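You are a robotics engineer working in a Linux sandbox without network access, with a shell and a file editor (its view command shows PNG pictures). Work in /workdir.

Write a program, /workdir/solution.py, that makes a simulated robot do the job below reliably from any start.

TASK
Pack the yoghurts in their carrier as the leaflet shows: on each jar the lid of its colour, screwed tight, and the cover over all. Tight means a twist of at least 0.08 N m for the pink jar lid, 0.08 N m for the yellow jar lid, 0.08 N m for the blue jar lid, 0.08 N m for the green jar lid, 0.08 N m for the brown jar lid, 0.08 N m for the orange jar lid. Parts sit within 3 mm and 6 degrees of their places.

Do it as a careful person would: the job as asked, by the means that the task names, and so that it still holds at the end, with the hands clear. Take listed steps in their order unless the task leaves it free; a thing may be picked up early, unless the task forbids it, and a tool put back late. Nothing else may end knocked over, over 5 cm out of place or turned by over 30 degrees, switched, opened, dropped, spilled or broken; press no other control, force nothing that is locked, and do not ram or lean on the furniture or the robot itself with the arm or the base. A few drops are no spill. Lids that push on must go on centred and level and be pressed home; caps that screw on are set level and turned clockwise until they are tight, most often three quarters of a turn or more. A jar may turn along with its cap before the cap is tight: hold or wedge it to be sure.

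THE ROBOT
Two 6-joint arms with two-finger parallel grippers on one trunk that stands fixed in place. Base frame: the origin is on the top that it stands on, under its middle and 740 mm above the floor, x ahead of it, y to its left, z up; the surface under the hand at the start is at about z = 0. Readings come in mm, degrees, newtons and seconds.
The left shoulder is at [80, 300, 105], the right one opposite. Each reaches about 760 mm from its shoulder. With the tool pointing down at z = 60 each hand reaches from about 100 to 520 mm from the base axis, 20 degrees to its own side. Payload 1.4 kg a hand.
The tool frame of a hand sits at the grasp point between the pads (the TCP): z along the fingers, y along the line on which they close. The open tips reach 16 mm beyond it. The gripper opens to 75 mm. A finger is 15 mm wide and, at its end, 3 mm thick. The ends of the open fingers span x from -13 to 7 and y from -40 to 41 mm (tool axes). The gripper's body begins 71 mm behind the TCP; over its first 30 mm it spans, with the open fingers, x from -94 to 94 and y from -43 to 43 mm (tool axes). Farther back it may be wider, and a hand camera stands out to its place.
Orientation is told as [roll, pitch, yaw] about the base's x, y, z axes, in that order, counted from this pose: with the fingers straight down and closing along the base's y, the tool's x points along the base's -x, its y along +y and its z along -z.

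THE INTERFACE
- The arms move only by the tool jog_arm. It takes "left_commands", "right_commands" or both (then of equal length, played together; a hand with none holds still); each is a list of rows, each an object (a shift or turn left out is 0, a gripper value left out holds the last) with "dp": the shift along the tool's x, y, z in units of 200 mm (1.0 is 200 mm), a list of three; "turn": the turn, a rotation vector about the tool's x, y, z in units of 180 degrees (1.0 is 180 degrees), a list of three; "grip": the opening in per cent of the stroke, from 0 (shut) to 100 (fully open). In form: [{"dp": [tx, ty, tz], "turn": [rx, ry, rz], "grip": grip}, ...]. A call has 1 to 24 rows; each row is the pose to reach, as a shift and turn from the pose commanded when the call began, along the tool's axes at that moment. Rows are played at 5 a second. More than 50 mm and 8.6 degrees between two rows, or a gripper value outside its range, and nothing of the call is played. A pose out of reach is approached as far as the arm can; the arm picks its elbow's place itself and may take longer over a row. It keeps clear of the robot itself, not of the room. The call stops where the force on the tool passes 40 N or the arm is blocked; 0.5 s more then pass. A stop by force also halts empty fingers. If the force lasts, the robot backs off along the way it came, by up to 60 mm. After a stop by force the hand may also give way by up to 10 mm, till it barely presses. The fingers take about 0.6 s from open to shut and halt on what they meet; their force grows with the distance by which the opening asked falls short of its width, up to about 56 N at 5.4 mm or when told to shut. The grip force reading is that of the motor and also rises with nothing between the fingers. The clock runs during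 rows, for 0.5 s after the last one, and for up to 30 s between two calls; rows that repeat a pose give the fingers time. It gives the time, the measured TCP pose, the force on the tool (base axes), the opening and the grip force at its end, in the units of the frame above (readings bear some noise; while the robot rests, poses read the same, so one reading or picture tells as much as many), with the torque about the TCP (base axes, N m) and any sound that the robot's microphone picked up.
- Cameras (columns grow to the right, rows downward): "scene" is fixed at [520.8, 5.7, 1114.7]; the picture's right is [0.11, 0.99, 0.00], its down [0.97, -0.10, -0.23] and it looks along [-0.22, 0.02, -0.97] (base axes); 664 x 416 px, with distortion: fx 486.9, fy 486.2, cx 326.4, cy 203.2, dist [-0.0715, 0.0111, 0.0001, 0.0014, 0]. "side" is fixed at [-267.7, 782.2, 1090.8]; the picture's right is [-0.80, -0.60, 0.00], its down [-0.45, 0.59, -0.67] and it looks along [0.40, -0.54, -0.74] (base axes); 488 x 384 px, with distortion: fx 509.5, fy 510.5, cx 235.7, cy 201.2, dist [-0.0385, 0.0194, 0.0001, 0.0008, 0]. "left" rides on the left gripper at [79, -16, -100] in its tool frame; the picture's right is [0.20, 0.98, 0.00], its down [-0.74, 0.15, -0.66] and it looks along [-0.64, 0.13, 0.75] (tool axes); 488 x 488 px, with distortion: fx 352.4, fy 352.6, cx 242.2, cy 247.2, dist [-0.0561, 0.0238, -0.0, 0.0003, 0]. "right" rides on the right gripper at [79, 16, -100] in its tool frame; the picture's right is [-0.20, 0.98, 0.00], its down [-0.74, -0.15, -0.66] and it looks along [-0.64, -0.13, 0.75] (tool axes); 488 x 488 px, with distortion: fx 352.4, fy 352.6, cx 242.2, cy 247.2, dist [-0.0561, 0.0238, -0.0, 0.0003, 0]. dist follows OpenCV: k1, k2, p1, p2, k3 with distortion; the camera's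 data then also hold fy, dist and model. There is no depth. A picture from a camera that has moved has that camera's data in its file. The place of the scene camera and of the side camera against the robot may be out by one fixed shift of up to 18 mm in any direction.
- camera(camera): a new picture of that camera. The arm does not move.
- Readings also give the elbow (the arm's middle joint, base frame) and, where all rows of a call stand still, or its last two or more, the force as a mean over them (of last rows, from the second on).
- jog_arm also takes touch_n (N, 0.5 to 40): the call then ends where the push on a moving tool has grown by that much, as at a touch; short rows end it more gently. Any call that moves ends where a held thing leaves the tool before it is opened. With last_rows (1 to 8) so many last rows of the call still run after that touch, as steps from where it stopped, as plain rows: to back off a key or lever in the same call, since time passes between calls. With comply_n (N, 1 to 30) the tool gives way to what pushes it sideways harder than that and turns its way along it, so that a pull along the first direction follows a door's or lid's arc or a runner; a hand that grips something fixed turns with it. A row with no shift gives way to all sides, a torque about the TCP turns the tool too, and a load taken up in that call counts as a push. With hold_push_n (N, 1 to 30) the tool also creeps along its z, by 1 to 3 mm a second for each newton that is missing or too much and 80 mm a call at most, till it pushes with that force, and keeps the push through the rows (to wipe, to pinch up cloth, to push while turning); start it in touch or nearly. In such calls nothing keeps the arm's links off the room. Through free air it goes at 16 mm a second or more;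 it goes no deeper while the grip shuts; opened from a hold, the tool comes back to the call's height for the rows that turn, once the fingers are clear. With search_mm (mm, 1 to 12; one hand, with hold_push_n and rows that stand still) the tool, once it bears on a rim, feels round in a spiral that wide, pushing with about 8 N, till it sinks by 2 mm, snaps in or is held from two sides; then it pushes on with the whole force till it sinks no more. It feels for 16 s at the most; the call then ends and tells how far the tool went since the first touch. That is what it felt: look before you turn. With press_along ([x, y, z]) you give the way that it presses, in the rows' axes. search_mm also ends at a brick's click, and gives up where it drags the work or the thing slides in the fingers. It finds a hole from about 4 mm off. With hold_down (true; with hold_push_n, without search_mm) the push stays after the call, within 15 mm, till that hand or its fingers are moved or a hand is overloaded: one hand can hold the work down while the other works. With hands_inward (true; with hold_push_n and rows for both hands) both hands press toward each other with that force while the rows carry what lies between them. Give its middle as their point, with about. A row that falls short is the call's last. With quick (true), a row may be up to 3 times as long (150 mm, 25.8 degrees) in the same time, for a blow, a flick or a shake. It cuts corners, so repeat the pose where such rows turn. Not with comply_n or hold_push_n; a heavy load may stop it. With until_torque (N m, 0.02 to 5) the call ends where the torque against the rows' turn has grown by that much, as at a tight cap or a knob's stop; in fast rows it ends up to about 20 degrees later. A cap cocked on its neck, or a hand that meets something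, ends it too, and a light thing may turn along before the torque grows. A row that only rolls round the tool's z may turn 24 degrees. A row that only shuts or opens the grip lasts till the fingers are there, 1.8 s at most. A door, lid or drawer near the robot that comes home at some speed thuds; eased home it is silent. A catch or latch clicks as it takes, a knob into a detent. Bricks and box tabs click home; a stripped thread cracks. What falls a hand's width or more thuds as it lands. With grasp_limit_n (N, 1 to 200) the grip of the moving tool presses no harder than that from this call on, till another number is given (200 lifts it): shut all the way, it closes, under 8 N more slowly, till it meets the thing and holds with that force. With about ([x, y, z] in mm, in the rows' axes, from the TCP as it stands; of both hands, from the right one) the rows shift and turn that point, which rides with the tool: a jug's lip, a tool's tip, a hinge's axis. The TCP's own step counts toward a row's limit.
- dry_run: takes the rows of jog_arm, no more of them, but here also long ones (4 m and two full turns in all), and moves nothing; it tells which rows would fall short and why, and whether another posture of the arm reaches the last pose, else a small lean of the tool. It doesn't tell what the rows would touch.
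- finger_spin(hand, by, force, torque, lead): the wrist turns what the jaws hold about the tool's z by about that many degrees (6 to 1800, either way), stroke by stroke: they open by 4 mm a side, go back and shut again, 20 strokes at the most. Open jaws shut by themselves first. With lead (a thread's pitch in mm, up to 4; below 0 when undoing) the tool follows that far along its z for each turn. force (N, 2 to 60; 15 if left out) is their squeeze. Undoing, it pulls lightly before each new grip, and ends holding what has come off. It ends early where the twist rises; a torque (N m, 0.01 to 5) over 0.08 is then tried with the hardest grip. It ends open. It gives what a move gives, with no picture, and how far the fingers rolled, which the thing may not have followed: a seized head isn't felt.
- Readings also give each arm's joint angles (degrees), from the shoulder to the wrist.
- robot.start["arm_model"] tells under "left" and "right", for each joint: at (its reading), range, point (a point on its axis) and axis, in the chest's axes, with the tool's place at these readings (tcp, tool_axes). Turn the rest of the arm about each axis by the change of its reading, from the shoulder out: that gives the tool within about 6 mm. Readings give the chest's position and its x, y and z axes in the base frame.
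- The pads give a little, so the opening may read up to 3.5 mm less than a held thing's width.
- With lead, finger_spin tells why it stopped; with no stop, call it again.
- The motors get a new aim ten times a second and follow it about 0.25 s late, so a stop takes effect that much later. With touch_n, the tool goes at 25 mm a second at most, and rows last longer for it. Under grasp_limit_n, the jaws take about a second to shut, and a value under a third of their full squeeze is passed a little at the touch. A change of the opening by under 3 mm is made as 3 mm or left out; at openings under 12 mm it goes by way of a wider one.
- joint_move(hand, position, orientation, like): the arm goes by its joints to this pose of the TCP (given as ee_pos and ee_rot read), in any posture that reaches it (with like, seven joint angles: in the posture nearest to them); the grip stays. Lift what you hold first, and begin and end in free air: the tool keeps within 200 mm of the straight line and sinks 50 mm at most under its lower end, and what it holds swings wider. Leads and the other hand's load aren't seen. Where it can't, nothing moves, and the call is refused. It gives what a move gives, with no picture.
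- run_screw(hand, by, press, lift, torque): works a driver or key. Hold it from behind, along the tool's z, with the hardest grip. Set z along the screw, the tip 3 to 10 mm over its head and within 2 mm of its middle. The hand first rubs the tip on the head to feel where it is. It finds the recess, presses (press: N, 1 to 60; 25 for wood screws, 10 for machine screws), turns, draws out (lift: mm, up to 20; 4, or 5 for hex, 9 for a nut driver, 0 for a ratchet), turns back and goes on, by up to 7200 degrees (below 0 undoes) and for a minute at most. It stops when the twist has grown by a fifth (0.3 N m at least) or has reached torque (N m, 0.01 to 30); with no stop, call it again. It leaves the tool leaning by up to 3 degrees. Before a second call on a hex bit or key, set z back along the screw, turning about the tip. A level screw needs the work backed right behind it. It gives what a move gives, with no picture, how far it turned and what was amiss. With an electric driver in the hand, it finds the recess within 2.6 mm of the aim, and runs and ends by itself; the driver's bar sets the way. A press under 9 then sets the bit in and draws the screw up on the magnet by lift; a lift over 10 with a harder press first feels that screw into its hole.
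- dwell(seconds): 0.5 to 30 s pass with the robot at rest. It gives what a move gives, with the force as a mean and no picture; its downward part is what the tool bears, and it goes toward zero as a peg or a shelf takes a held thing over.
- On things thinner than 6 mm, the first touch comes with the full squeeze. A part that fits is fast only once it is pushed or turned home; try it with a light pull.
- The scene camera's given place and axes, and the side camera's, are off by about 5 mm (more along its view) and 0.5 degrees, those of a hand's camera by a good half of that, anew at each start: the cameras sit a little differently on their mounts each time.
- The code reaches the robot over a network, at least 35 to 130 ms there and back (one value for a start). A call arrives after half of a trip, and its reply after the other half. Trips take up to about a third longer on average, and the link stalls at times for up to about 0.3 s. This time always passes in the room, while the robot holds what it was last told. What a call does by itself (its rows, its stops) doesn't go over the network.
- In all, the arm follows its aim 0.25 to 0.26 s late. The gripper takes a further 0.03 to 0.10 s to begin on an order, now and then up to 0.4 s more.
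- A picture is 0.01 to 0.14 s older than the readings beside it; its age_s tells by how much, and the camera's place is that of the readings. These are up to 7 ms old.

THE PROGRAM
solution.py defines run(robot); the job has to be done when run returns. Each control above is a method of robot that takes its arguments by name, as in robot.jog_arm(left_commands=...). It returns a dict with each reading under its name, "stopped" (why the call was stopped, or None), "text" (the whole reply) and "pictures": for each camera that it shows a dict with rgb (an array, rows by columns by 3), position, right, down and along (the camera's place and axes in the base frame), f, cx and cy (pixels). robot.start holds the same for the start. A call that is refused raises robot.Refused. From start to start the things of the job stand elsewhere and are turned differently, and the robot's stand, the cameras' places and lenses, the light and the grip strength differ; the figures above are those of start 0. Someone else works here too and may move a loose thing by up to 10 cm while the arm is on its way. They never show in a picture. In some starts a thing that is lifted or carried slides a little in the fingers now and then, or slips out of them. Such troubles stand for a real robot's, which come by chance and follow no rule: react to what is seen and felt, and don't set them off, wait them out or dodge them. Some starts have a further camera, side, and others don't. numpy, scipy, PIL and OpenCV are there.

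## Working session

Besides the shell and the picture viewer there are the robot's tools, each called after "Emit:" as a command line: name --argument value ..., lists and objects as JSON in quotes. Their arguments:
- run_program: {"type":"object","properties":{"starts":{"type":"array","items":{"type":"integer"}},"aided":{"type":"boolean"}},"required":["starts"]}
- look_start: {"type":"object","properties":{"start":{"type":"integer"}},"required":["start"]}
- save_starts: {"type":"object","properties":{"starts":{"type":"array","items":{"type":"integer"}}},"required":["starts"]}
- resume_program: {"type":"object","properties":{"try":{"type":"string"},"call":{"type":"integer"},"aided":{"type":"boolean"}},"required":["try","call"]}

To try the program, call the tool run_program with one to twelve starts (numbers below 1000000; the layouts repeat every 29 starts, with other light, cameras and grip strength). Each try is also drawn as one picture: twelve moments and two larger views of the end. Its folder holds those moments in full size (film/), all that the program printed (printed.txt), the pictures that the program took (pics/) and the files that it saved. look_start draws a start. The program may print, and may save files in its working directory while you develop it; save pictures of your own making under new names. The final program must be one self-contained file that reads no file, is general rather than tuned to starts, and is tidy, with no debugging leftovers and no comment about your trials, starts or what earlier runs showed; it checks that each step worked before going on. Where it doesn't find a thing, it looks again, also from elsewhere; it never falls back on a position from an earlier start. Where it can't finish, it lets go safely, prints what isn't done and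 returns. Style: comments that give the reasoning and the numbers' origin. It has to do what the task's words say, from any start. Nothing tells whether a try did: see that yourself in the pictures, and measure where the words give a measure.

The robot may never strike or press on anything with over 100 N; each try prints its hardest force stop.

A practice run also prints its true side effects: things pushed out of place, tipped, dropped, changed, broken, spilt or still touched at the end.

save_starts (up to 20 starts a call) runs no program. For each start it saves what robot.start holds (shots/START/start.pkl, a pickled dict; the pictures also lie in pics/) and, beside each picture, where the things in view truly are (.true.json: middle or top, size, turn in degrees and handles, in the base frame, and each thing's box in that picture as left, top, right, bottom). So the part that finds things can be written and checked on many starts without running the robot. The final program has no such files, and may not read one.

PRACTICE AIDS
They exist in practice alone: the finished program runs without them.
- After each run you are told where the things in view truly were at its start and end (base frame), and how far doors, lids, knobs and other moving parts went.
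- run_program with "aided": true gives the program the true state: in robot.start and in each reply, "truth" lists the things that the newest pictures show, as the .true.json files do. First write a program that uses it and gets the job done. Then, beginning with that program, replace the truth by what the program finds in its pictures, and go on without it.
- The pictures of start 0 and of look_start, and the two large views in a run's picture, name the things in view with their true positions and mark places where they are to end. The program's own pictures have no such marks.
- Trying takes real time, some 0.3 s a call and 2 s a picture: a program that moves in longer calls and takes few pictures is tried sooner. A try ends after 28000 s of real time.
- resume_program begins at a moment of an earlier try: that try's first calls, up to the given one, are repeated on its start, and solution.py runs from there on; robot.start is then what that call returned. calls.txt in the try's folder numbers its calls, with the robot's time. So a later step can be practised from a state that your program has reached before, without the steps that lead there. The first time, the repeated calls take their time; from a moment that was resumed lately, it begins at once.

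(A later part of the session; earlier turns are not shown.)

```bash
cd /workdir; ls runs | tail -12; wc -l src/*.py; tail -40 runs/016_start11/log.txt
```

```text
015_start4
015_start7
015_start8
015_start9
016_start11
016_start14
016_start15
016_start19
016_start2
016_start25
016_start28
016_start4
   129 src/10_geometry.py
   277 src/20_room.py
   237 src/30_arm.py
   274 src/40_view.py
   141 src/45_carrier.py
   264 src/50_pots.py
   138 src/55_table.py
   231 src/60_plan.py
   172 src/70_look.py
   289 src/75_track.py
   418 src/80_pack.py
  2570 total
[511] pack ==== brown lid real 1451 cpu 149 mem 297
[511] there is no place for the pink lid
[512] there is no place for the pink lid
[513] there is no place for the pink lid
[514] there is no place for the pink lid
[515] there is no place for the pink lid
[516] there is no place for the pink lid
[517] there is no place for the pink lid
[518] there is no place for the pink lid
[519] there is no place for the pink lid
[520] there is no place for the pink lid
[521] there is no place for the pink lid
[522] there is no place for the pink lid
[523] there is no place for the pink lid
[524] there is no place for the pink lid
[525] pack -> False true off seat [159. 229. -71.] yaw -8 tilt 24
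[525] pack ==== orange lid real 1490 cpu 155 mem 297
[525] there is no place for the pink lid
[526] there is no place for the pink lid
[527] there is no place for the pink lid
[528] there is no place for the pink lid
[529] there is no place for the pink lid
[530] there is no place for the pink lid
[531] there is no place for the pink lid
[532] there is no place for the pink lid
[533] there is no place for the pink lid
[534] there is no place for the pink lid
[535] there is no place for the pink lid
[536] there is no place for the pink lid
[537] there is no place for the pink lid
[538] there is no place for the pink lid
[539] pack -> False true off seat [ -92. -101.  -68.] yaw 38 tilt 0
[539] there is no place for the pink lid
[540] there is no place for the pink lid
[541] there is no place for the pink lid
[542] there is no place for the pink lid
[543] there is no place for the pink lid
[544] there is no place for the pink lid
[545] Not done: pink lid, yellow lid, blue lid, green lid, brown lid, orange lid, cover
[545] END real 1545 cpu 164
```

```bash
cd /workdir; cat src/10_geometry.py src/20_room.py
```

```text
import collections
import itertools

import cv2
import numpy as np
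from scipy.optimize import least_squares
from scipy.spatial.transform import Rotation


# ---------------------------------------------------------------- geometry
# Lengths are mm and angles degrees throughout. A pose is a 4 x 4 matrix; most helpers also take stacks of them.

def rot(axis, degrees):
    angle = np.radians(np.asarray(degrees, float))
    i, j = (axis + 1) % 3, (axis + 2) % 3
    R = np.zeros(angle.shape + (3, 3))
    R[..., axis, axis] = 1
    R[..., i, i] = R[..., j, j] = np.cos(angle)
    R[..., j, i] = np.sin(angle)
    R[..., i, j] = -np.sin(angle)
    return R


def pose(R=np.eye(3), p=(0, 0, 0)):
    R, p = np.asarray(R, float), np.asarray(p, float)
    M = np.zeros(np.broadcast_shapes(R.shape[:-2], p.shape[:-1]) + (4, 4))
    M[..., :3, :3], M[..., :3, 3], M[..., 3, 3] = R, p, 1
    return M


def shift(x=0, y=0, z=0):
    return pose(p=np.stack(np.broadcast_arrays(x, y, z), -1))


def turn(axis, degrees):
    return pose(rot(axis, degrees))


def inv(M):
    R = np.swapaxes(M[..., :3, :3], -1, -2)
    return pose(R, -(R @ M[..., :3, 3:])[..., 0])


def carry(M, points):
    """The points (n x 3) as the pose, or each of a stack of poses, places them."""
    return points @ np.swapaxes(M[..., :3, :3], -1, -2) + M[..., None, :3, 3]


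def twist(x):
    """The pose of a shift x[:3] and a rotation vector x[3:]."""
    return pose(Rotation.from_rotvec(np.array(x[3:6]), degrees=True).as_matrix(), x[:3])


def untwist(M):
    return np.r_[M[:3, 3], Rotation.from_matrix(M[:3, :3]).as_rotvec(degrees=True)]


def norm(v):
    return np.linalg.norm(v, axis=-1)


def unit(v):
    return v / np.maximum(norm(v)[..., None], 1e-9)


def angle_between(a, b):
    return np.degrees(np.arccos(np.clip((unit(a) * unit(b)).sum(-1), -1, 1)))


def tilt(M):
    return np.degrees(np.arccos(np.clip(M[..., 2, 2], -1, 1)))


def heading(M):
    return np.degrees(np.arctan2(M[..., 1, 0] - M[..., 0, 1], M[..., 0, 0] + M[..., 1, 1]))


def wrap(degrees, period):
    return (degrees + period / 2) % period - period / 2


def combinations(*values):
    """One flat array for each list of values, together running through all their combinations."""
    return [a.ravel() for a in np.meshgrid(*values, indexing='ij')]


# ---------------------------------------------------------------- the arms' kinematics
# Link lengths and ranges are those of robot.start["arm_model"]. The six joints are: base yaw, shoulder, elbow,
# wrist pitch, wrist yaw and roll.

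DOWN = np.diag([-1., 1., -1.])                  # the tool's axes at roll = pitch = yaw = 0
UPPER_ARM, FOREARM, FOREARM_BEND, WRIST = 264., 252.25, 13.76, 74.
WRIST_TO_TCP = np.array([44., 0., 166.3])
JOINT_MIN = np.array([-148., -88., 2., -88., -88., -118.])
JOINT_MAX = np.array([148., 118., 175., 88., 88., 118.])


def skeleton(base, q):
    """The tool's pose, the shoulder, elbow and two wrist points, and the wrist's forward axis."""
    q = np.asarray(q, float)
    yaw = rot(2, q[..., 0])
    shoulder = base + 20 * yaw[..., 0]
    elbow = shoulder + UPPER_ARM * (yaw @ rot(1, q[..., 1]))[..., 2]
    wrist = elbow + FOREARM * (yaw @ rot(1, q[..., 1] + q[..., 2] - FOREARM_BEND))[..., 2]
    pitched = yaw @ rot(1, q[..., 1] + q[..., 2] + q[..., 3] - 180)
    hub = wrist - WRIST * pitched[..., 2]
    R = pitched @ rot(0, q[..., 4]) @ rot(2, q[..., 5]) @ DOWN
    return pose(R, hub + R @ WRIST_TO_TCP), shoulder, elbow, wrist, hub, pitched[..., 0]


def forward(base, q):
    return skeleton(base, q)[0]


def inverse(base, M):
    """The joint angles, elbow up, for a tool pose; NaN where it is too far. Ranges are not checked."""
    hub = M[..., :3, 3] - M[..., :3, :3] @ WRIST_TO_TCP - base
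    yaw = np.degrees(np.arctan2(hub[..., 1], hub[..., 0]))
    N = rot(2, -yaw) @ M[..., :3, :3] @ DOWN
    pitch = np.arctan2(N[..., 0, 2], N[..., 2, 2])
    lean = np.degrees(-np.arcsin(np.clip(N[..., 1, 2], -1, 1)))
    roll = np.degrees(np.arctan2(N[..., 1, 0], N[..., 1, 1]))
    out = np.hypot(hub[..., 0], hub[..., 1]) - 20 + WRIST * np.sin(pitch)
    up = hub[..., 2] + WRIST * np.cos(pitch)
    cosine = (out ** 2 + up ** 2 - UPPER_ARM ** 2 - FOREARM ** 2) / (2 * UPPER_ARM * FOREARM)
    bend = np.arccos(np.where(abs(cosine) <= 1, cosine, np.nan))
    shoulder = np.degrees(np.arctan2(out, up) - np.arctan2(FOREARM * np.sin(bend), UPPER_ARM + FOREARM * np.cos(bend)))
    elbow = np.degrees(bend) + FOREARM_BEND
    return np.stack([yaw, shoulder, elbow, np.degrees(pitch) + 180 - shoulder - elbow, lean, roll], -1)


# ---------------------------------------------------------------- shapes and clearances

class Prism:
    """A box whose upright edges are rounded: jars, lids, carrier, cover and arm links all have this form."""

    def __init__(self, at, half, radius=0.):
        self.at, self.half, self.radius = at, np.asarray(half, float), radius

    def distance(self, points):
        local = abs((points - self.at[:3, 3]) @ self.at[:3, :3]) - self.half
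        x, y, z = local[..., 0] + self.radius, local[..., 1] + self.radius, local[..., 2]
        across = np.hypot(np.maximum(x, 0), np.maximum(y, 0)) + np.minimum(np.maximum(x, y), 0) - self.radius
        return np.hypot(np.maximum(across, 0), np.maximum(z, 0)) + np.minimum(np.maximum(across, z), 0)

    def bounds(self):
        reach = abs(self.at[:3, :3]) @ (self.half - [self.radius, self.radius, 0])
        reach += self.radius * np.hypot(self.at[:3, 0], self.at[:3, 1])
        return self.at[:3, 3] - reach, self.at[:3, 3] + reach


def block(low, high):
    low, high = np.asarray(low, float), np.asarray(high, float)
    return Prism(pose(p=(low + high) / 2), (high - low) / 2)


def rod(a, b, radius):
    z = unit(b - a)
    x = unit(np.cross(z, np.eye(3)[np.argmin(abs(z))]))
    return Prism(pose(np.c_[x, np.cross(z, x), z], (a + b) / 2), (radius, radius, norm(b - a) / 2 + radius), radius)


AMPLE = 30.                                     # a gap wider than this is of no further interest


def gaps(balls, prisms):
    """The gap between each ball (x, y, z, radius) and the nearest prism."""
    flat = balls.reshape(-1, 4)
    x, y, z, radius = np.ascontiguousarray(flat.T)
    reach, gap = radius + AMPLE, np.full(len(flat), AMPLE)
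    under = z - reach
    for prism in prisms:
        low, high = prism.bounds()
        near = np.flatnonzero(under < high[2])
        for values, axis in (y, 1), (x, 0), (z, 2):
            v, r = values[near], reach[near]
            near = near[(v + r > low[axis]) & (v - r < high[axis])]
        gap[near] = np.minimum(gap[near], prism.distance(flat[near, :3]) - radius[near])
    return gap.reshape(balls.shape[:-1])


# A finger's cross sections in the tool frame, measured in hand-camera pictures: z, least x, thickness. The other
# edge runs straight at x = 7.
FINGER = np.array([[16, -4, 2.5], [14, -5, 3], [0, -18, 8], [-22, -36, 14.5], [-42, -55, 19.5], [-58, -88, 26]])
FINGER_EDGE = 7.
FULL_OPENING = 75.


def hand_balls(side, opening):
    """Balls that cover the hand, in the tool frame. The first ten are the finger tips."""
    balls = []
    for z, count in (14, 2), (6, 3), (-5, 3), (-19, 3), (-35, 4), (-53, 4):
        least, thickness = (np.interp(-z, -FINGER[:, 0], FINGER[:, k]) for k in (1, 2))
        r = max(thickness / 2, 2)
        balls += [(x, sign * (opening / 2 + r), z, r)
                  for x in np.linspace(least + r, FINGER_EDGE - r, count) for sign in (-1, 1)]
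    balls += [(x, y, -83, 16) for x in (-81, -56, -31, -5) for y in (-30, 0, 30)]         # the fingers' rail
    balls += [(-44, 0, z, 34) for z in (-115, -150, -185)]                                # gripper and roll motors
    balls += [(95, -18 * side, -113, 20), (60, -12 * side, -122, 14), (20, -6 * side, -122, 14)]    # camera, stalk
    return np.array(balls, float)


TIPS = slice(0, 10)


def place_balls(M, balls):
    centres = carry(M, balls[:, :3])
    return np.concatenate([centres, np.broadcast_to(balls[:, 3:], centres.shape[:-1] + (1,))], -1)


def link_balls(base, q):
    """Balls that cover the arm from the elbow to the wrist motors, with some millimetres to spare."""
    _, _, elbow, wrist, hub, ahead = skeleton(base, q)
    centres = [hub + 45 * ahead, hub + 80 * ahead] + [elbow + t * (wrist - elbow) for t in (0, .25, .5, .75, 1)]
    centres, radii = np.stack(centres, -2), np.c_[[36., 36, 68, 54, 48, 48, 48]]
    return np.concatenate([centres, np.broadcast_to(radii, centres.shape[:-1] + (1,))], -1)


# The things of the job, as measured in pictures. Each pose lies in the middle of the thing's bounding box, with z up
# when it stands upright.
JAR_HALF = np.array([25., 25., 37.5])
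LID_RADIUS, LID_HALF = 24., 8.
CARRIER_HALF = np.array([118., 82., 18.])
COVER_HALF = np.array([116., 80., 44.])
BOARD_HALF = np.array([170., 400., 6.])
COVER_BODY, COVER_BAR = Prism(shift(z=-11), (115.8, 79.8, 33)), Prism(shift(z=34), (29.6, 8.2, 10))
SHAPES = {'jar': [Prism(shift(z=-7.5), (25, 25, 30), 8), Prism(shift(z=29), (21, 21, 8.5), 21)],
          'lid': [Prism(pose(), (LID_RADIUS, LID_RADIUS, LID_HALF), LID_RADIUS)],
          'carrier': [Prism(pose(), CARRIER_HALF)], 'cover': [COVER_BODY, COVER_BAR]}
PERIODS = {'jar': 90, 'lid': 15, 'carrier': 180, 'cover': 180}      # turns after which each is alike; any, for a lid


def ball_grid(radius, *values):
    centres = np.array(combinations(*values), float).T
    return np.c_[centres, np.full(len(centres), radius)]


BALLS = {'jar': ball_grid(16, (-12, 12), (-12, 12), (-24, 0, 22)), 'lid': ball_grid(10, (-12, 0, 12), (-12, 0, 12), [0]),
         'cover': np.r_[ball_grid(12, np.linspace(-106, 106, 9), (-70, 70), [-34]),
                        ball_grid(12, (-106, 106), (-42, -14, 14, 42), [-34]),
                        ball_grid(12, (-106, 0, 106), (-70, 0, 70), [12])]}


class Thing:
    def __init__(self, kind, colour=None):
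        self.kind, self.colour = kind, colour
        self.name = f'{colour} {kind}' if colour else kind
        self.at = None                          # its pose, while that is known and no hand holds it
        self.seat = None                        # its pose in the carrier's frame, once it is packed
        self.turned, self.tight = 0., False     # for a lid on its jar
        self.doubted, self.doubts = False, 0
        self.evidence = 0.                      # how sure it is that a jar's mouth is at its +z end
        self.misses = 0                         # how often it has failed to go in since it was taken

    @property
    def done(self):
        return self.tight if self.kind == 'lid' else self.seat is not None

    def doubt(self):
        """Marks it for a fresh look. If two of those found it where it was, it is just hard to see."""
        if self.doubts < 2:
            self.doubted, self.doubts = True, self.doubts + 1

    def prisms(self, at=None, less=0.):
        at = self.at if at is None else at
        return [Prism(at @ part.at, part.half - less, max(part.radius - less, 0)) for part in SHAPES[self.kind]]

    def alike(self, at, before):
        """Of the poses in which the thing looks as at the first, the one turned most like the second."""
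        angle = heading(inv(at) @ before)
        return at @ turn(2, angle if self.kind == 'lid' else angle - wrap(angle, PERIODS[self.kind]))

    def side_held(self, grip):
        """The normal of the side that is most like the closing line; grip is the thing's pose in the tool frame."""
        normal = unit(grip[1, :3] * (1, 1, 0))
        return normal if self.kind == 'lid' else np.sign(normal) * (np.arange(3) == np.argmax(abs(normal)))

    def askew(self, grip):
        return angle_between(self.side_held(grip), grip[1, :3])

    def squared(self, grip):
        """The nearest pose in the hand in which the pads lie flat on the thing's sides."""
        axis = unit(np.cross(self.side_held(grip), grip[1, :3]))
        return shift(y=-grip[1, 3]) @ grip @ twist(np.r_[0, 0, 0, self.askew(grip) * axis])


class Room:
    """What the arms must keep clear of."""

    def __init__(self):
        self.things, self.arms = [], []
        self.board = None
        self.wall = shift(y=-440)               # until they are seen, these are taken to be rather near
        self.leaflets = [shift(540, y) for y in (-230, 230)]

    def floors(self):
        if self.board is None:
            return [block((-500, -900, -300), (1200, 900, 2 * BOARD_HALF[2]))]
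        return [block((-500, -900, -300), (1200, 900, 0)), Prism(self.board, BOARD_HALF)]

    def floor_under(self, places):
        """The floor's height under each place, and how far it is from there to the board's rim."""
        inside = (BOARD_HALF[:2] - abs(carry(inv(self.board), places)[:, :2])).min(1)
        return 2 * BOARD_HALF[2] * (inside > 0), abs(inside)

    def fixtures(self):
        """The wall on the right, the leaflets that lean back by 30 degrees, the shelf over them, and on the left
        the space over the neighbouring table and chair."""
        leaflets = [Prism(foot @ turn(1, 30) @ shift(100, 0, 150), (100, 260, 250)) for foot in self.leaflets]
        return leaflets + [Prism(self.wall @ shift(0, -300, 500), (900, 300, 900)),
                           block((min(foot[0, 3] for foot in self.leaflets) - 10, -900, 375), (1200, 900, 450)),
                           block((-900, 600, 0), (60, 1500, 1500)), block((60, 740, 0), (1200, 1500, 1500))]

    def on_table(self, places):
        """Which places lie over the table and far enough from the wall and the leaflets to be a thing's middle."""
        free = gaps(np.c_[places, places[:, 2] / 5], self.fixtures()) > 6
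        return free & (places[:, 0] > -60) & (places[:, 1] < 520)

    def obstacles(self, arm, ignore=(), now=False):
        """The camera mast on the base's axis, the things, and the other arm as it is now or when it has made way."""
        prisms = [Prism(shift(0, 0, 30), (50, 50, 30), 50), block((-300, -35, 0), (35, 35, 1500))]
        prisms += [p for thing in self.things if thing.at is not None and thing not in ignore for p in thing.prisms()]
        for other in self.arms:
            for q in [] if other is arm else [other.q] if now else other.idle_postures():
                prisms += other.prisms(q) + (other.load_prisms(q) if other.held not in ignore else [])
        return prisms

    def clearance(self, arm, q, opening, load=None, ignore=(), grasping=False, now=False):
        """The narrowest gap round the arm and its load at each row of joint angles; negative if out of range.

        When grasping, the tips have to come close to the floor, and may even brush it."""
        q = np.asarray(q, float)
        flat = q.reshape(-1, 6)
        result = np.full(len(flat), -AMPLE)
        hand = hand_balls(arm.side, opening)
        balls = hand if load is None else np.r_[hand, load]
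        obstacles, allowed = self.fixtures() + self.obstacles(arm, ignore, now), np.flatnonzero(arm.slack(flat) > 0)
        for part in np.array_split(allowed, 1 + len(allowed) // 4000) if len(allowed) else ():
            tool, shoulder, elbow = skeleton(arm.base, flat[part])[:3]
            placed = place_balls(tool, balls)
            floor = gaps(placed, self.floors())
            if grasping:
                floor[:, TIPS] = 2.5 * (floor[:, TIPS] + 3.2)
            upper = unit(elbow - shoulder)[:, None]
            offset = placed[..., :3] - shoulder[:, None]
            along = np.clip((offset * upper).sum(-1, keepdims=True), 0, UPPER_ARM)
            own = norm(offset - along * upper) - placed[..., 3] - np.interp(along[..., 0], (0, 60), (52, 42))
            gap = np.minimum(np.minimum(floor, own), gaps(placed, obstacles + arm.pedestal())).min(1)
            result[part] = np.minimum(gap, gaps(link_balls(arm.base, flat[part]), obstacles + self.floors()).min(1))
        return result.reshape(q.shape[:-1])


def crowding(gap, wanted):
    """A cost that grows as a gap gets narrower than wanted."""
    return np.maximum(1 - gap / wanted, 0) ** 2


SAFE_HEIGHT = 104.                              # just over whatever may stand on the board unseen


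def altitude(arm, q, load=None):
    """The height of the lowest part of the hand and its load."""
    balls = hand_balls(arm.side, FULL_OPENING)
    balls = balls if load is None else np.r_[balls, load]
    return (arm.forward(q)[..., 2, :] @ np.c_[balls[:, :3], np.ones(len(balls))].T - balls[:, 3]).min(-1)


def raised(q, degrees):
    """Leaning the upper arm back lifts the hand and tips it outward."""
    return q + np.outer(degrees, [0, -1, 0, .5, 0, 0])


def route(room, arm, goal, opening):
    """Corners of a path in joint space from where the arm is to the goal, or None.

    The arm sags and swings by up to a centimetre, so the path keeps that far from everything, except near an end
    that is itself closer."""
    start, load = arm.clamp(arm.q), arm.load()
    ends = room.clearance(arm, np.array([start, goal]), opening, load, now=True)

    def costs(paths):
        lengths = norm(np.diff(paths, axis=1) * [8, 7, 6, 4, 3, 2])          # about the mm that each degree sweeps
        steps = np.linspace(0, 1, int(np.clip(lengths.max() / 22, 4, 36)))
        q = (paths[:, :-1, None] + steps[:, None] * np.diff(paths, axis=1)[:, :, None]).reshape(len(paths), -1, 6)
        gone = ((np.cumsum(lengths, 1) - lengths)[..., None] + steps * lengths[..., None]).reshape(len(paths), -1)
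        total = lengths.sum(1)
        needed = np.minimum(12, np.minimum(ends[0] - 3 + .1 * gone, ends[1] - 3 + .1 * (total[:, None] - gone)))
        gap = room.clearance(arm, q, opening, load, now=True)
        risk = 3 * crowding(gap, 25) + np.clip((SAFE_HEIGHT + 10 - altitude(arm, q, load)) / 8, 0, 5)
        cost = total + (risk * np.repeat(lengths, len(steps), 1)).sum(1) / len(steps)
        return np.where((gap >= needed).all(1), cost, np.inf)

    first, second = combinations([0, 5, 10, 17, 26], [0, 5, 10, 17, 26])
    corners = np.stack([raised(start, first), raised(goal, second)], 1)
    random = np.random.default_rng(0)
    for spread in 0, 1, 1, 2, 2, 3, 3:
        if spread:
            mix = random.uniform(0, .5, (60, 2, 1)) ** 2
            corners = np.stack([start, goal]) + mix * np.stack([goal - start, start - goal])
            corners += spread * random.normal([0, -8, -2, 4, 0, 0], [5, 6, 8, 8, 8, 12], (60, 2, 6))
        paths = np.concatenate([np.tile(start, (len(corners), 1, 1)), arm.clamp(corners),
                                np.tile(goal, (len(corners), 1, 1))], 1)
        cost = costs(paths)
        if np.isfinite(cost.min()):
            return paths[np.argmin(cost)]
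    return None
```

```bash
cd /workdir; cat src/30_arm.py dev/rec.py
```

```text
# ---------------------------------------------------------------- driving an arm

PARKED = np.array([0., -55., 118., 75., 0., 0.])                # folded back over the arm's own base


class Trouble(Exception):
    """A step did not go as planned."""


def rocking(degrees):
    """Offsets from the aim for all joints. Each lasts two rows, as the motors follow a quarter second late."""
    return np.outer(np.repeat(degrees, 2), [.7, 1, 1, 1, 1, 1])


class Link:
    """The robot and its latest readings."""

    def __init__(self, robot):
        self.robot, self.readings = robot, dict(robot.start)

    def call(self, control, **arguments):
        try:
            reply = getattr(self.robot, control)(**arguments)
        except self.robot.Refused as refusal:
            raise Trouble(f'{control} was refused: {refusal}')
        self.readings.update(reply)
        return reply


class Arm:
    """One arm. Its true joint angles q are the read ones plus offsets, and its true base lies a little off the told
    one. Both are found by looking at the carrier."""

    def __init__(self, link, name):
        self.link, self.name, self.side = link, name, 1 if name == 'left' else -1
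        self.base = self.told_base = np.array([60., 300. * self.side, 105.])
        self.offsets = np.zeros(6)
        self.mount = np.zeros(6)                # how the camera truly sits, against its told place in the tool frame
        self.white = np.zeros(3)                # the log of the colour in which that camera shows white
        self.aim = self.read_pose()             # the pose commanded last; rows count from it
        self.aim_known = False
        self.first_q = self.q
        self.landmark = None                    # the carrier's pose as this arm's camera has been finding it
        self.held, self.grip = None, None       # the thing in the hand, and its pose in the tool frame

    def reading(self, key):
        return self.link.readings[f'{self.name}_{key}']

    def read_pose(self):
        return pose(Rotation.from_euler('xyz', self.reading('ee_rot'), degrees=True).as_matrix() @ DOWN,
                    self.reading('ee_pos'))

    @property
    def q(self):
        return inverse(self.told_base, self.read_pose()) + self.offsets

    @property
    def tool(self):
        return self.forward(self.q)

    @property
    def width(self):
        return self.reading('gripper_width')

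    def forward(self, q):
        return forward(self.base, q)

    def solve(self, M):
        return inverse(self.base, M)

    def limits(self):
        """The ranges, less two degrees, as both the readings and the true angles have to keep to them."""
        low, high = JOINT_MIN + np.maximum(self.offsets, 0) + 2, JOINT_MAX + np.minimum(self.offsets, 0) - 2
        low[2] = FOREARM_BEND + 16              # a nearly straight elbow could tip over
        return low, high

    def clamp(self, q):
        low, high = self.limits()
        return np.clip(q, low + .1, high - .1)

    def slack(self, q):
        """Degrees left to the nearest end of a range; negative where there is no solution."""
        low, high = self.limits()
        return np.nan_to_num(np.minimum(q - low, high - q).min(-1), nan=-1)

    def pedestal(self):
        x, y, _ = self.base
        return [Prism(shift(x, y, 82), (48, 48, 82), 48), block((x - 46, y - 110, 0), (x + 46, y + 110, 20))]

    def load(self):
        """Balls round what the hand holds, in the tool frame."""
        return place_balls(self.grip, BALLS[self.held.kind]) if self.held else None

    @property
    def parked(self):
        return abs(self.q - PARKED).max() < 6

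    @property
    def holds_squarely(self):
        """The pads give, so that a held thing reads up to 3.5 mm narrower than it is."""
        half = COVER_BAR.half if self.has_cover else SHAPES[self.held.kind][0].half
        return -4.5 < self.width - 2 * half[np.argmax(abs(self.held.side_held(self.grip)))] < 2.5

    @property
    def has_cover(self):
        return self.held is not None and self.held.kind == 'cover'

    def idle_postures(self):
        """Where the arm is while the other one works. With the cover it stays to be looked at, and then sinks."""
        if not self.has_cover:
            return [PARKED]
        return [q for q in self.solve(shift(z=[0, -40, -80]) @ self.tool) if np.isfinite(q).all()]

    def trunk(self, q):
        _, shoulder, elbow, wrist, _, _ = skeleton(self.base, q)
        return self.pedestal() + [rod(shoulder, elbow, 45), rod(elbow, wrist, 45)]

    def prisms(self, q):
        tool, _, _, _, hub, ahead = skeleton(self.base, q)
        hand = [rod(hub, hub + 75 * ahead, 38), Prism(tool @ shift(5, 0, -145), (105, 60, 85), 30),
                Prism(tool @ shift(-22, 0, -22), (34, self.width / 2 + 20, 40), 10)]
        return self.trunk(q) + hand

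    def load_prisms(self, q):
        return self.held.prisms(self.forward(q) @ self.grip) if self.held else []

    def commands(self, q, opening):
        steps = [untwist(step) for step in inv(self.aim) @ forward(self.told_base, q - self.offsets)]
        grip = {} if opening is None else {'grip': 100 * opening / FULL_OPENING}
        return {f'{self.name}_commands': [{'dp': (step[:3] / 200).tolist(), 'turn': (step[3:] / 180).tolist(), **grip}
                                          for step in steps]}

    def would_go(self, poses, opening):
        """The robot keeps a margin round itself that only it knows exactly."""
        q = self.solve(poses)
        return 'body' not in self.link.call('dry_run', **self.commands(np.r_[raised(q[0], [20, 10]), q], opening))['text']

    def play(self, q, opening=None, **options):
        """Plays rows given as true joint angles, and tells why they were stopped, if they were."""
        for part in np.array_split(q, -(-len(q) // 24)):
            reply = self.link.call('jog_arm', **self.commands(part, opening), **options)
            self.aim = forward(self.told_base, part[-1] - self.offsets)
            stopped = reply['stopped'] or ('a row fell short' if 'out of reach' in reply['text'] else None)
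            if stopped:
                self.aim, self.aim_known = self.read_pose(), False
                return stopped
        return None

    @property
    def q_aim(self):
        return inverse(self.told_base, self.aim) + self.offsets

    def rows_along(self, corners, step):
        """Rows along a path in joint space, within a row's limits, starting and ending gently."""
        fine = np.concatenate([np.linspace(a, b, 40) for a, b in zip(corners[:-1], corners[1:])])
        tools = self.forward(fine)
        moves = inv(tools[:-1]) @ tools[1:]
        turns = np.degrees(np.arccos(np.clip((np.trace(moves, axis1=1, axis2=2) - 2) / 2, -1, 1)))
        gone = np.r_[0, np.cumsum(np.maximum(norm(moves[:, :3, 3]) / step, turns / 7.5) + 1e-9)]
        count = int(np.ceil(gone[-1]))
        shares = np.cumsum([.5] + [1] * (count - 1) + [.5])
        return np.stack([np.interp(shares / shares[-1] * gone[-1], gone, joint) for joint in fine.T], 1)

    def follow_rows(self, q, opening=None):
        stopped = self.play(q, opening)
        if stopped:
            raise Trouble(f'the {self.name} arm was stopped: {stopped}')

    def follow(self, corners, step=40., opening=None):
        self.follow_rows(self.rows_along([self.q_aim, *corners], step), opening)

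    def straight(self, M, step=15.):
        """Moves the aim along a straight line to a pose."""
        start = self.forward(self.q_aim)
        way = untwist(inv(start) @ M)
        q = self.solve(np.array([start @ twist(way * t) for t in np.linspace(0, 1, 7)[1:]]))
        if np.isnan(q).any():
            raise Trouble(f'a straight move is out of the {self.name} arm\'s reach')
        self.follow(self.clamp(q), step)

    def nudge(self, x=0, y=0, z=0, step=15.):
        self.straight(shift(x, y, z) @ self.forward(self.q_aim), step)

    def aim_for(self, M):
        """The joint angles to aim at for the tool to get to a pose, given how far the soft arm is off its aim."""
        q = self.solve(M)
        if np.isnan(q).any():
            raise Trouble(f'a pose is out of the {self.name} arm\'s reach')
        return self.clamp(q + self.q_aim - self.q)

    def miss(self, M):
        return norm(self.tool[:3, 3] - M[:3, 3])

    def steer(self, M, tolerance=2.):
        """Takes the tool straight to a pose. Friction leaves it up to 5 mm off; more means that it met something."""
        for _ in range(3):
            self.straight(self.forward(self.aim_for(M)))
            if self.miss(M) > 9:
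                raise Trouble(f'the {self.name} hand met something on its way')
            if self.miss(M) < tolerance:
                return

    def settle(self, M):
        """Takes the tool to a pose close by within a millimetre. The joints stick within half a degree of their
        aim, so they are rocked by a little more than that, and then ever less."""
        if self.miss(M) > 9 or norm(untwist(inv(self.tool) @ M)[3:]) > 4:
            self.steer(M, 9)
        for _ in range(3):
            self.follow_rows(self.aim_for(M) + rocking([.85, -.72, .6, -.5, .4, -.3, 0]))
            if self.miss(M) < 1:
                return

    def glide(self, poses):
        """Takes the settled tool slowly through poses close by. Rocked by as much as they stick, the joints don't lag."""
        corners = np.array([self.q_aim] + [self.aim_for(M) for M in poses])
        rows = np.stack([np.interp(np.arange(1, 25), np.linspace(0, 22, len(corners)), joint) for joint in corners.T], 1)
        self.follow_rows(rows + rocking([*np.resize([.55, -.55], 11), 0]))

    def set_opening(self, opening, **options):
        stopped = self.link.call('jog_arm', **{f'{self.name}_commands': [{'grip': 100 * opening / FULL_OPENING}] * 2},
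                                 **options)['stopped']
        if stopped:
            self.aim, self.aim_known = self.read_pose(), False

    def find_aim(self):
        """Rows count from the commanded pose, which no reading tells after a stop. In free air a move by the
        joints, which takes an absolute pose, makes it known again."""
        if not self.aim_known:
            here = self.read_pose()
            angles = Rotation.from_matrix(here[:3, :3] @ DOWN).as_euler('xyz', degrees=True)
            try:
                self.link.call('joint_move', hand=self.name, position=here[:3, 3].tolist(), orientation=angles.tolist())
            except Trouble:
                return
            self.aim, self.aim_known = here, True


# ---- practice hooks
import builtins, pickle, time, traceback, os, functools, resource
np.set_printoptions(precision=1, suppress=True, linewidth=220)
_REC, _T0, _P = [], time.time(), [None]
def print(*a):
    open('log.txt', 'a').write(f'[{len(_REC)}] ' + ' '.join(f'{x:.2f}' if isinstance(x, float) else str(x) for x in a) + '\n')
def _put(e):
    _REC.append(0)
    with open('rec.pkl', 'ab') as f: pickle.dump(e, f)
    if len(_REC) > _MAXCALLS or time.time() - _T0 > _MAXREAL: raise SystemExit('practice limit')
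_MAXCALLS, _MAXREAL = 1300, 3300
def _state():
    p = _P[0]
    return dict(arms={a.name: dict(offsets=a.offsets, mount=a.mount, base=a.base, white=a.white, aim=a.aim, aim_known=a.aim_known, first_q=a.first_q, landmark=a.landmark, grip=a.grip, held=a.held and a.held.name) for a in p.arms},
                things={t.name: (t.at, t.seat, t.doubted, t.doubts) for t in p.room.things}, room=(p.room.board, p.room.wall, p.room.leaflets))
_call = Link.call
def _rec_call(self, control, **kw):
    t0 = time.time(); st = _state()
    if time.process_time() > 900: raise SystemExit('practice cpu limit')
    try: reply = _call(self, control, **kw)
    except Trouble as e:
        _put(dict(control=control, kw=kw, refused=str(e), state=st)); raise
    d = {k: v for k, v in reply.items() if k not in ('pictures', 'arm_model')}
    pics = {c: dict(p, rgb=cv2.imencode('.png', p['rgb'])[1]) for c, p in (reply.get('pictures') or {}).items()}
    _put(dict(control=control, kw=kw, reply=d, pics=pics, real=time.time() - t0, tag=getattr(self, 'tag', ''), state=st))
    for t in reply.get('truth') or []: self.truth[t['name']] = t
    for l in reply.get('text', '').split('\n'):
        if any(w in l for w in ('leant', 'out of reach', 'sound', 'heard', 'thud', 'crack')): print('!!', l[:200])
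    if reply.get('stopped') and 'until_torque' not in kw: print('!! stopped', reply['stopped'])
    return reply
Link.call = _rec_call
_init = Observer.__init__
def _rec_init(self, robot):
    _init(self, robot); _P[0] = self; self.link.truth = {t['name']: t for t in robot.start.get('truth') or []}
    _put(dict(control='start', kw={}, reply={k: v for k, v in robot.start.items() if k not in ('pictures', 'arm_model')},
                     pics={c: dict(p, rgb=cv2.imencode('.png', p['rgb'])[1]) for c, p in (robot.start.get('pictures') or {}).items()}))
Observer.__init__ = _rec_init
def _dump(): pass
def _tn(t): return {'jar': f'{t.colour} yoghurt jar', 'lid': f'{t.colour} jar lid', 'cover': 'carrier cover', 'carrier': 'yoghurt carrier'}[t.kind]
def _err(t, at=None):
    at = t.at if at is None else at
    T = _P[0].link.truth.get(_tn(t))
    if at is None: return f'{t.name}: unknown'
    s = f'{t.name} {at[:3, 3].round()} tilt {tilt(at):.0f}'
    return s + (f" err {(at[:3, 3] - T['centre']).round()} truetilt {T['tilt']}" if T else '')
def _rel(t):
    T, C = (_P[0].link.truth.get(_tn(x)) for x in (t, _P[0].carrier))
    if not T or not C: return ''
    y = C['yaw'] + 180 * round((heading(_P[0].carrier.at) - C['yaw']) / 180)
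    return f"true off seat {(np.array(T['centre']) - C['centre']) @ rot(2, y) - seat_of(t)[:3, 3]} yaw {wrap(T['yaw'] - C['yaw'], 90):.0f} tilt {T['tilt']}"
def _trace(cls, name, before=None, after=None):
    f = getattr(cls, name, None)
    if f is None: return
    @functools.wraps(f)
    def g(self, *a, **k):
        link = _P[0].link; old = getattr(link, 'tag', ''); link.tag = old + '/' + name
        if before: print(name, before(self, *a, **k))
        try: r = f(self, *a, **k)
        finally: link.tag = old
        if after:
            s = after(self, r, *a, **k)
            if s: print(name, '->', s)
        return r
    setattr(cls, name, g)
def _pitch(t, grasp): return f'pitch {np.degrees(np.arctan2(grasp[2, 0], -grasp[2, 2])):.0f} h {grasp[2, 3]:.0f}'
_trace(Packer, 'survey', after=lambda s, r: '\n   ' + '\n   '.join(_err(t) + (' doubted' if t.doubted else '') for t in s.room.things))
_trace(Packer, 'pack', lambda s, t: f'==== {t.name} real {time.time() - _T0:.0f} cpu {time.process_time():.0f} mem {resource.getrusage(0).ru_maxrss // 1000}', lambda s, r, t: f'{t.done} {_rel(t)}')
_trace(Packer, 'find', lambda s, things, *a, **k: [t.name for t in things][:3])
_trace(Packer, 'locate', after=lambda s, r, t, *a, **k: f'{len(r)} views ' + _err(t))
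_trace(Packer, 'take', lambda s, arm, t, g, v: f'{arm.name} {_pitch(t, g)} askew {t.askew(inv(g)):.0f}', lambda s, r, arm, t, g, v: f'w {arm.width} {_pitch(t, inv(arm.grip))} grip {arm.grip[:3, 3]} ' + _err(t, arm.tool @ arm.grip))
_trace(Packer, 'set_down', lambda s, arm, at: f'{at[:3, 3]} tilt {tilt(at):.0f}')
_trace(Packer, 'look_at_work', after=lambda s, r, arm: f'off seat {(inv(s.seat(arm.held)) @ arm.tool @ arm.grip)[:3, 3]} tilt {tilt(inv(s.seat(arm.held)) @ arm.tool @ arm.grip):.1f} yaw {wrap(heading(inv(s.seat(arm.held)) @ arm.tool @ arm.grip), 90):.1f} grip {arm.grip[:3, 3]} {_pitch(0, inv(arm.grip))} | {_rel(arm.held)}')
_trace(Packer, 'track_held', after=lambda s, r, v: '' if s.worth > .65 else f'worth {s.worth:.2f}')
_trace(Packer, 'make_room', lambda s, t, k: t.name)
for _n in ('line_up', 'approach', 'seat_jar', 'seat_lid', 'seat_cover', 'tighten', 'swing_back', 'regrip_lid', 'calibrate_on_carrier', 'review', 'back_off', 'fetch', 'watch_cover'): _trace(Packer, _n)
_hd = lambda s, arm: (lambda o: f'at {o[:3, 3]} tilt {tilt(o):.1f} yaw {wrap(heading(o), 90):.1f} F {arm.reading("ft_force")}')(inv(s.seat(arm.held)) @ arm.tool @ arm.grip)
_trace(Packer, 'sink', after=lambda s, r, arm, *a: _hd(s, arm))
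_trace(Packer, 'feel_round', after=lambda s, r, arm, *a: _hd(s, arm))
_play = Arm.play
def _rec_play(self, q, opening=None, **o):
    b = self.tool; r = _play(self, q, opening, **o)
    if 'until_torque' in o: print('   stroke', len(q), 'turned', -heading(self.tool @ inv(b)), 'before', self.held.turned, (r or '')[:18], 'h', _P[0].height(self), self.reading('wrist_torque'), 'w', self.width)
    return r
Arm.play = _rec_play
_run = run
def run(robot):
    try: _run(robot)
    except BaseException: print(traceback.format_exc())
    print(f'END real {time.time() - _T0:.0f} cpu {time.process_time():.0f}'); _dump()
```

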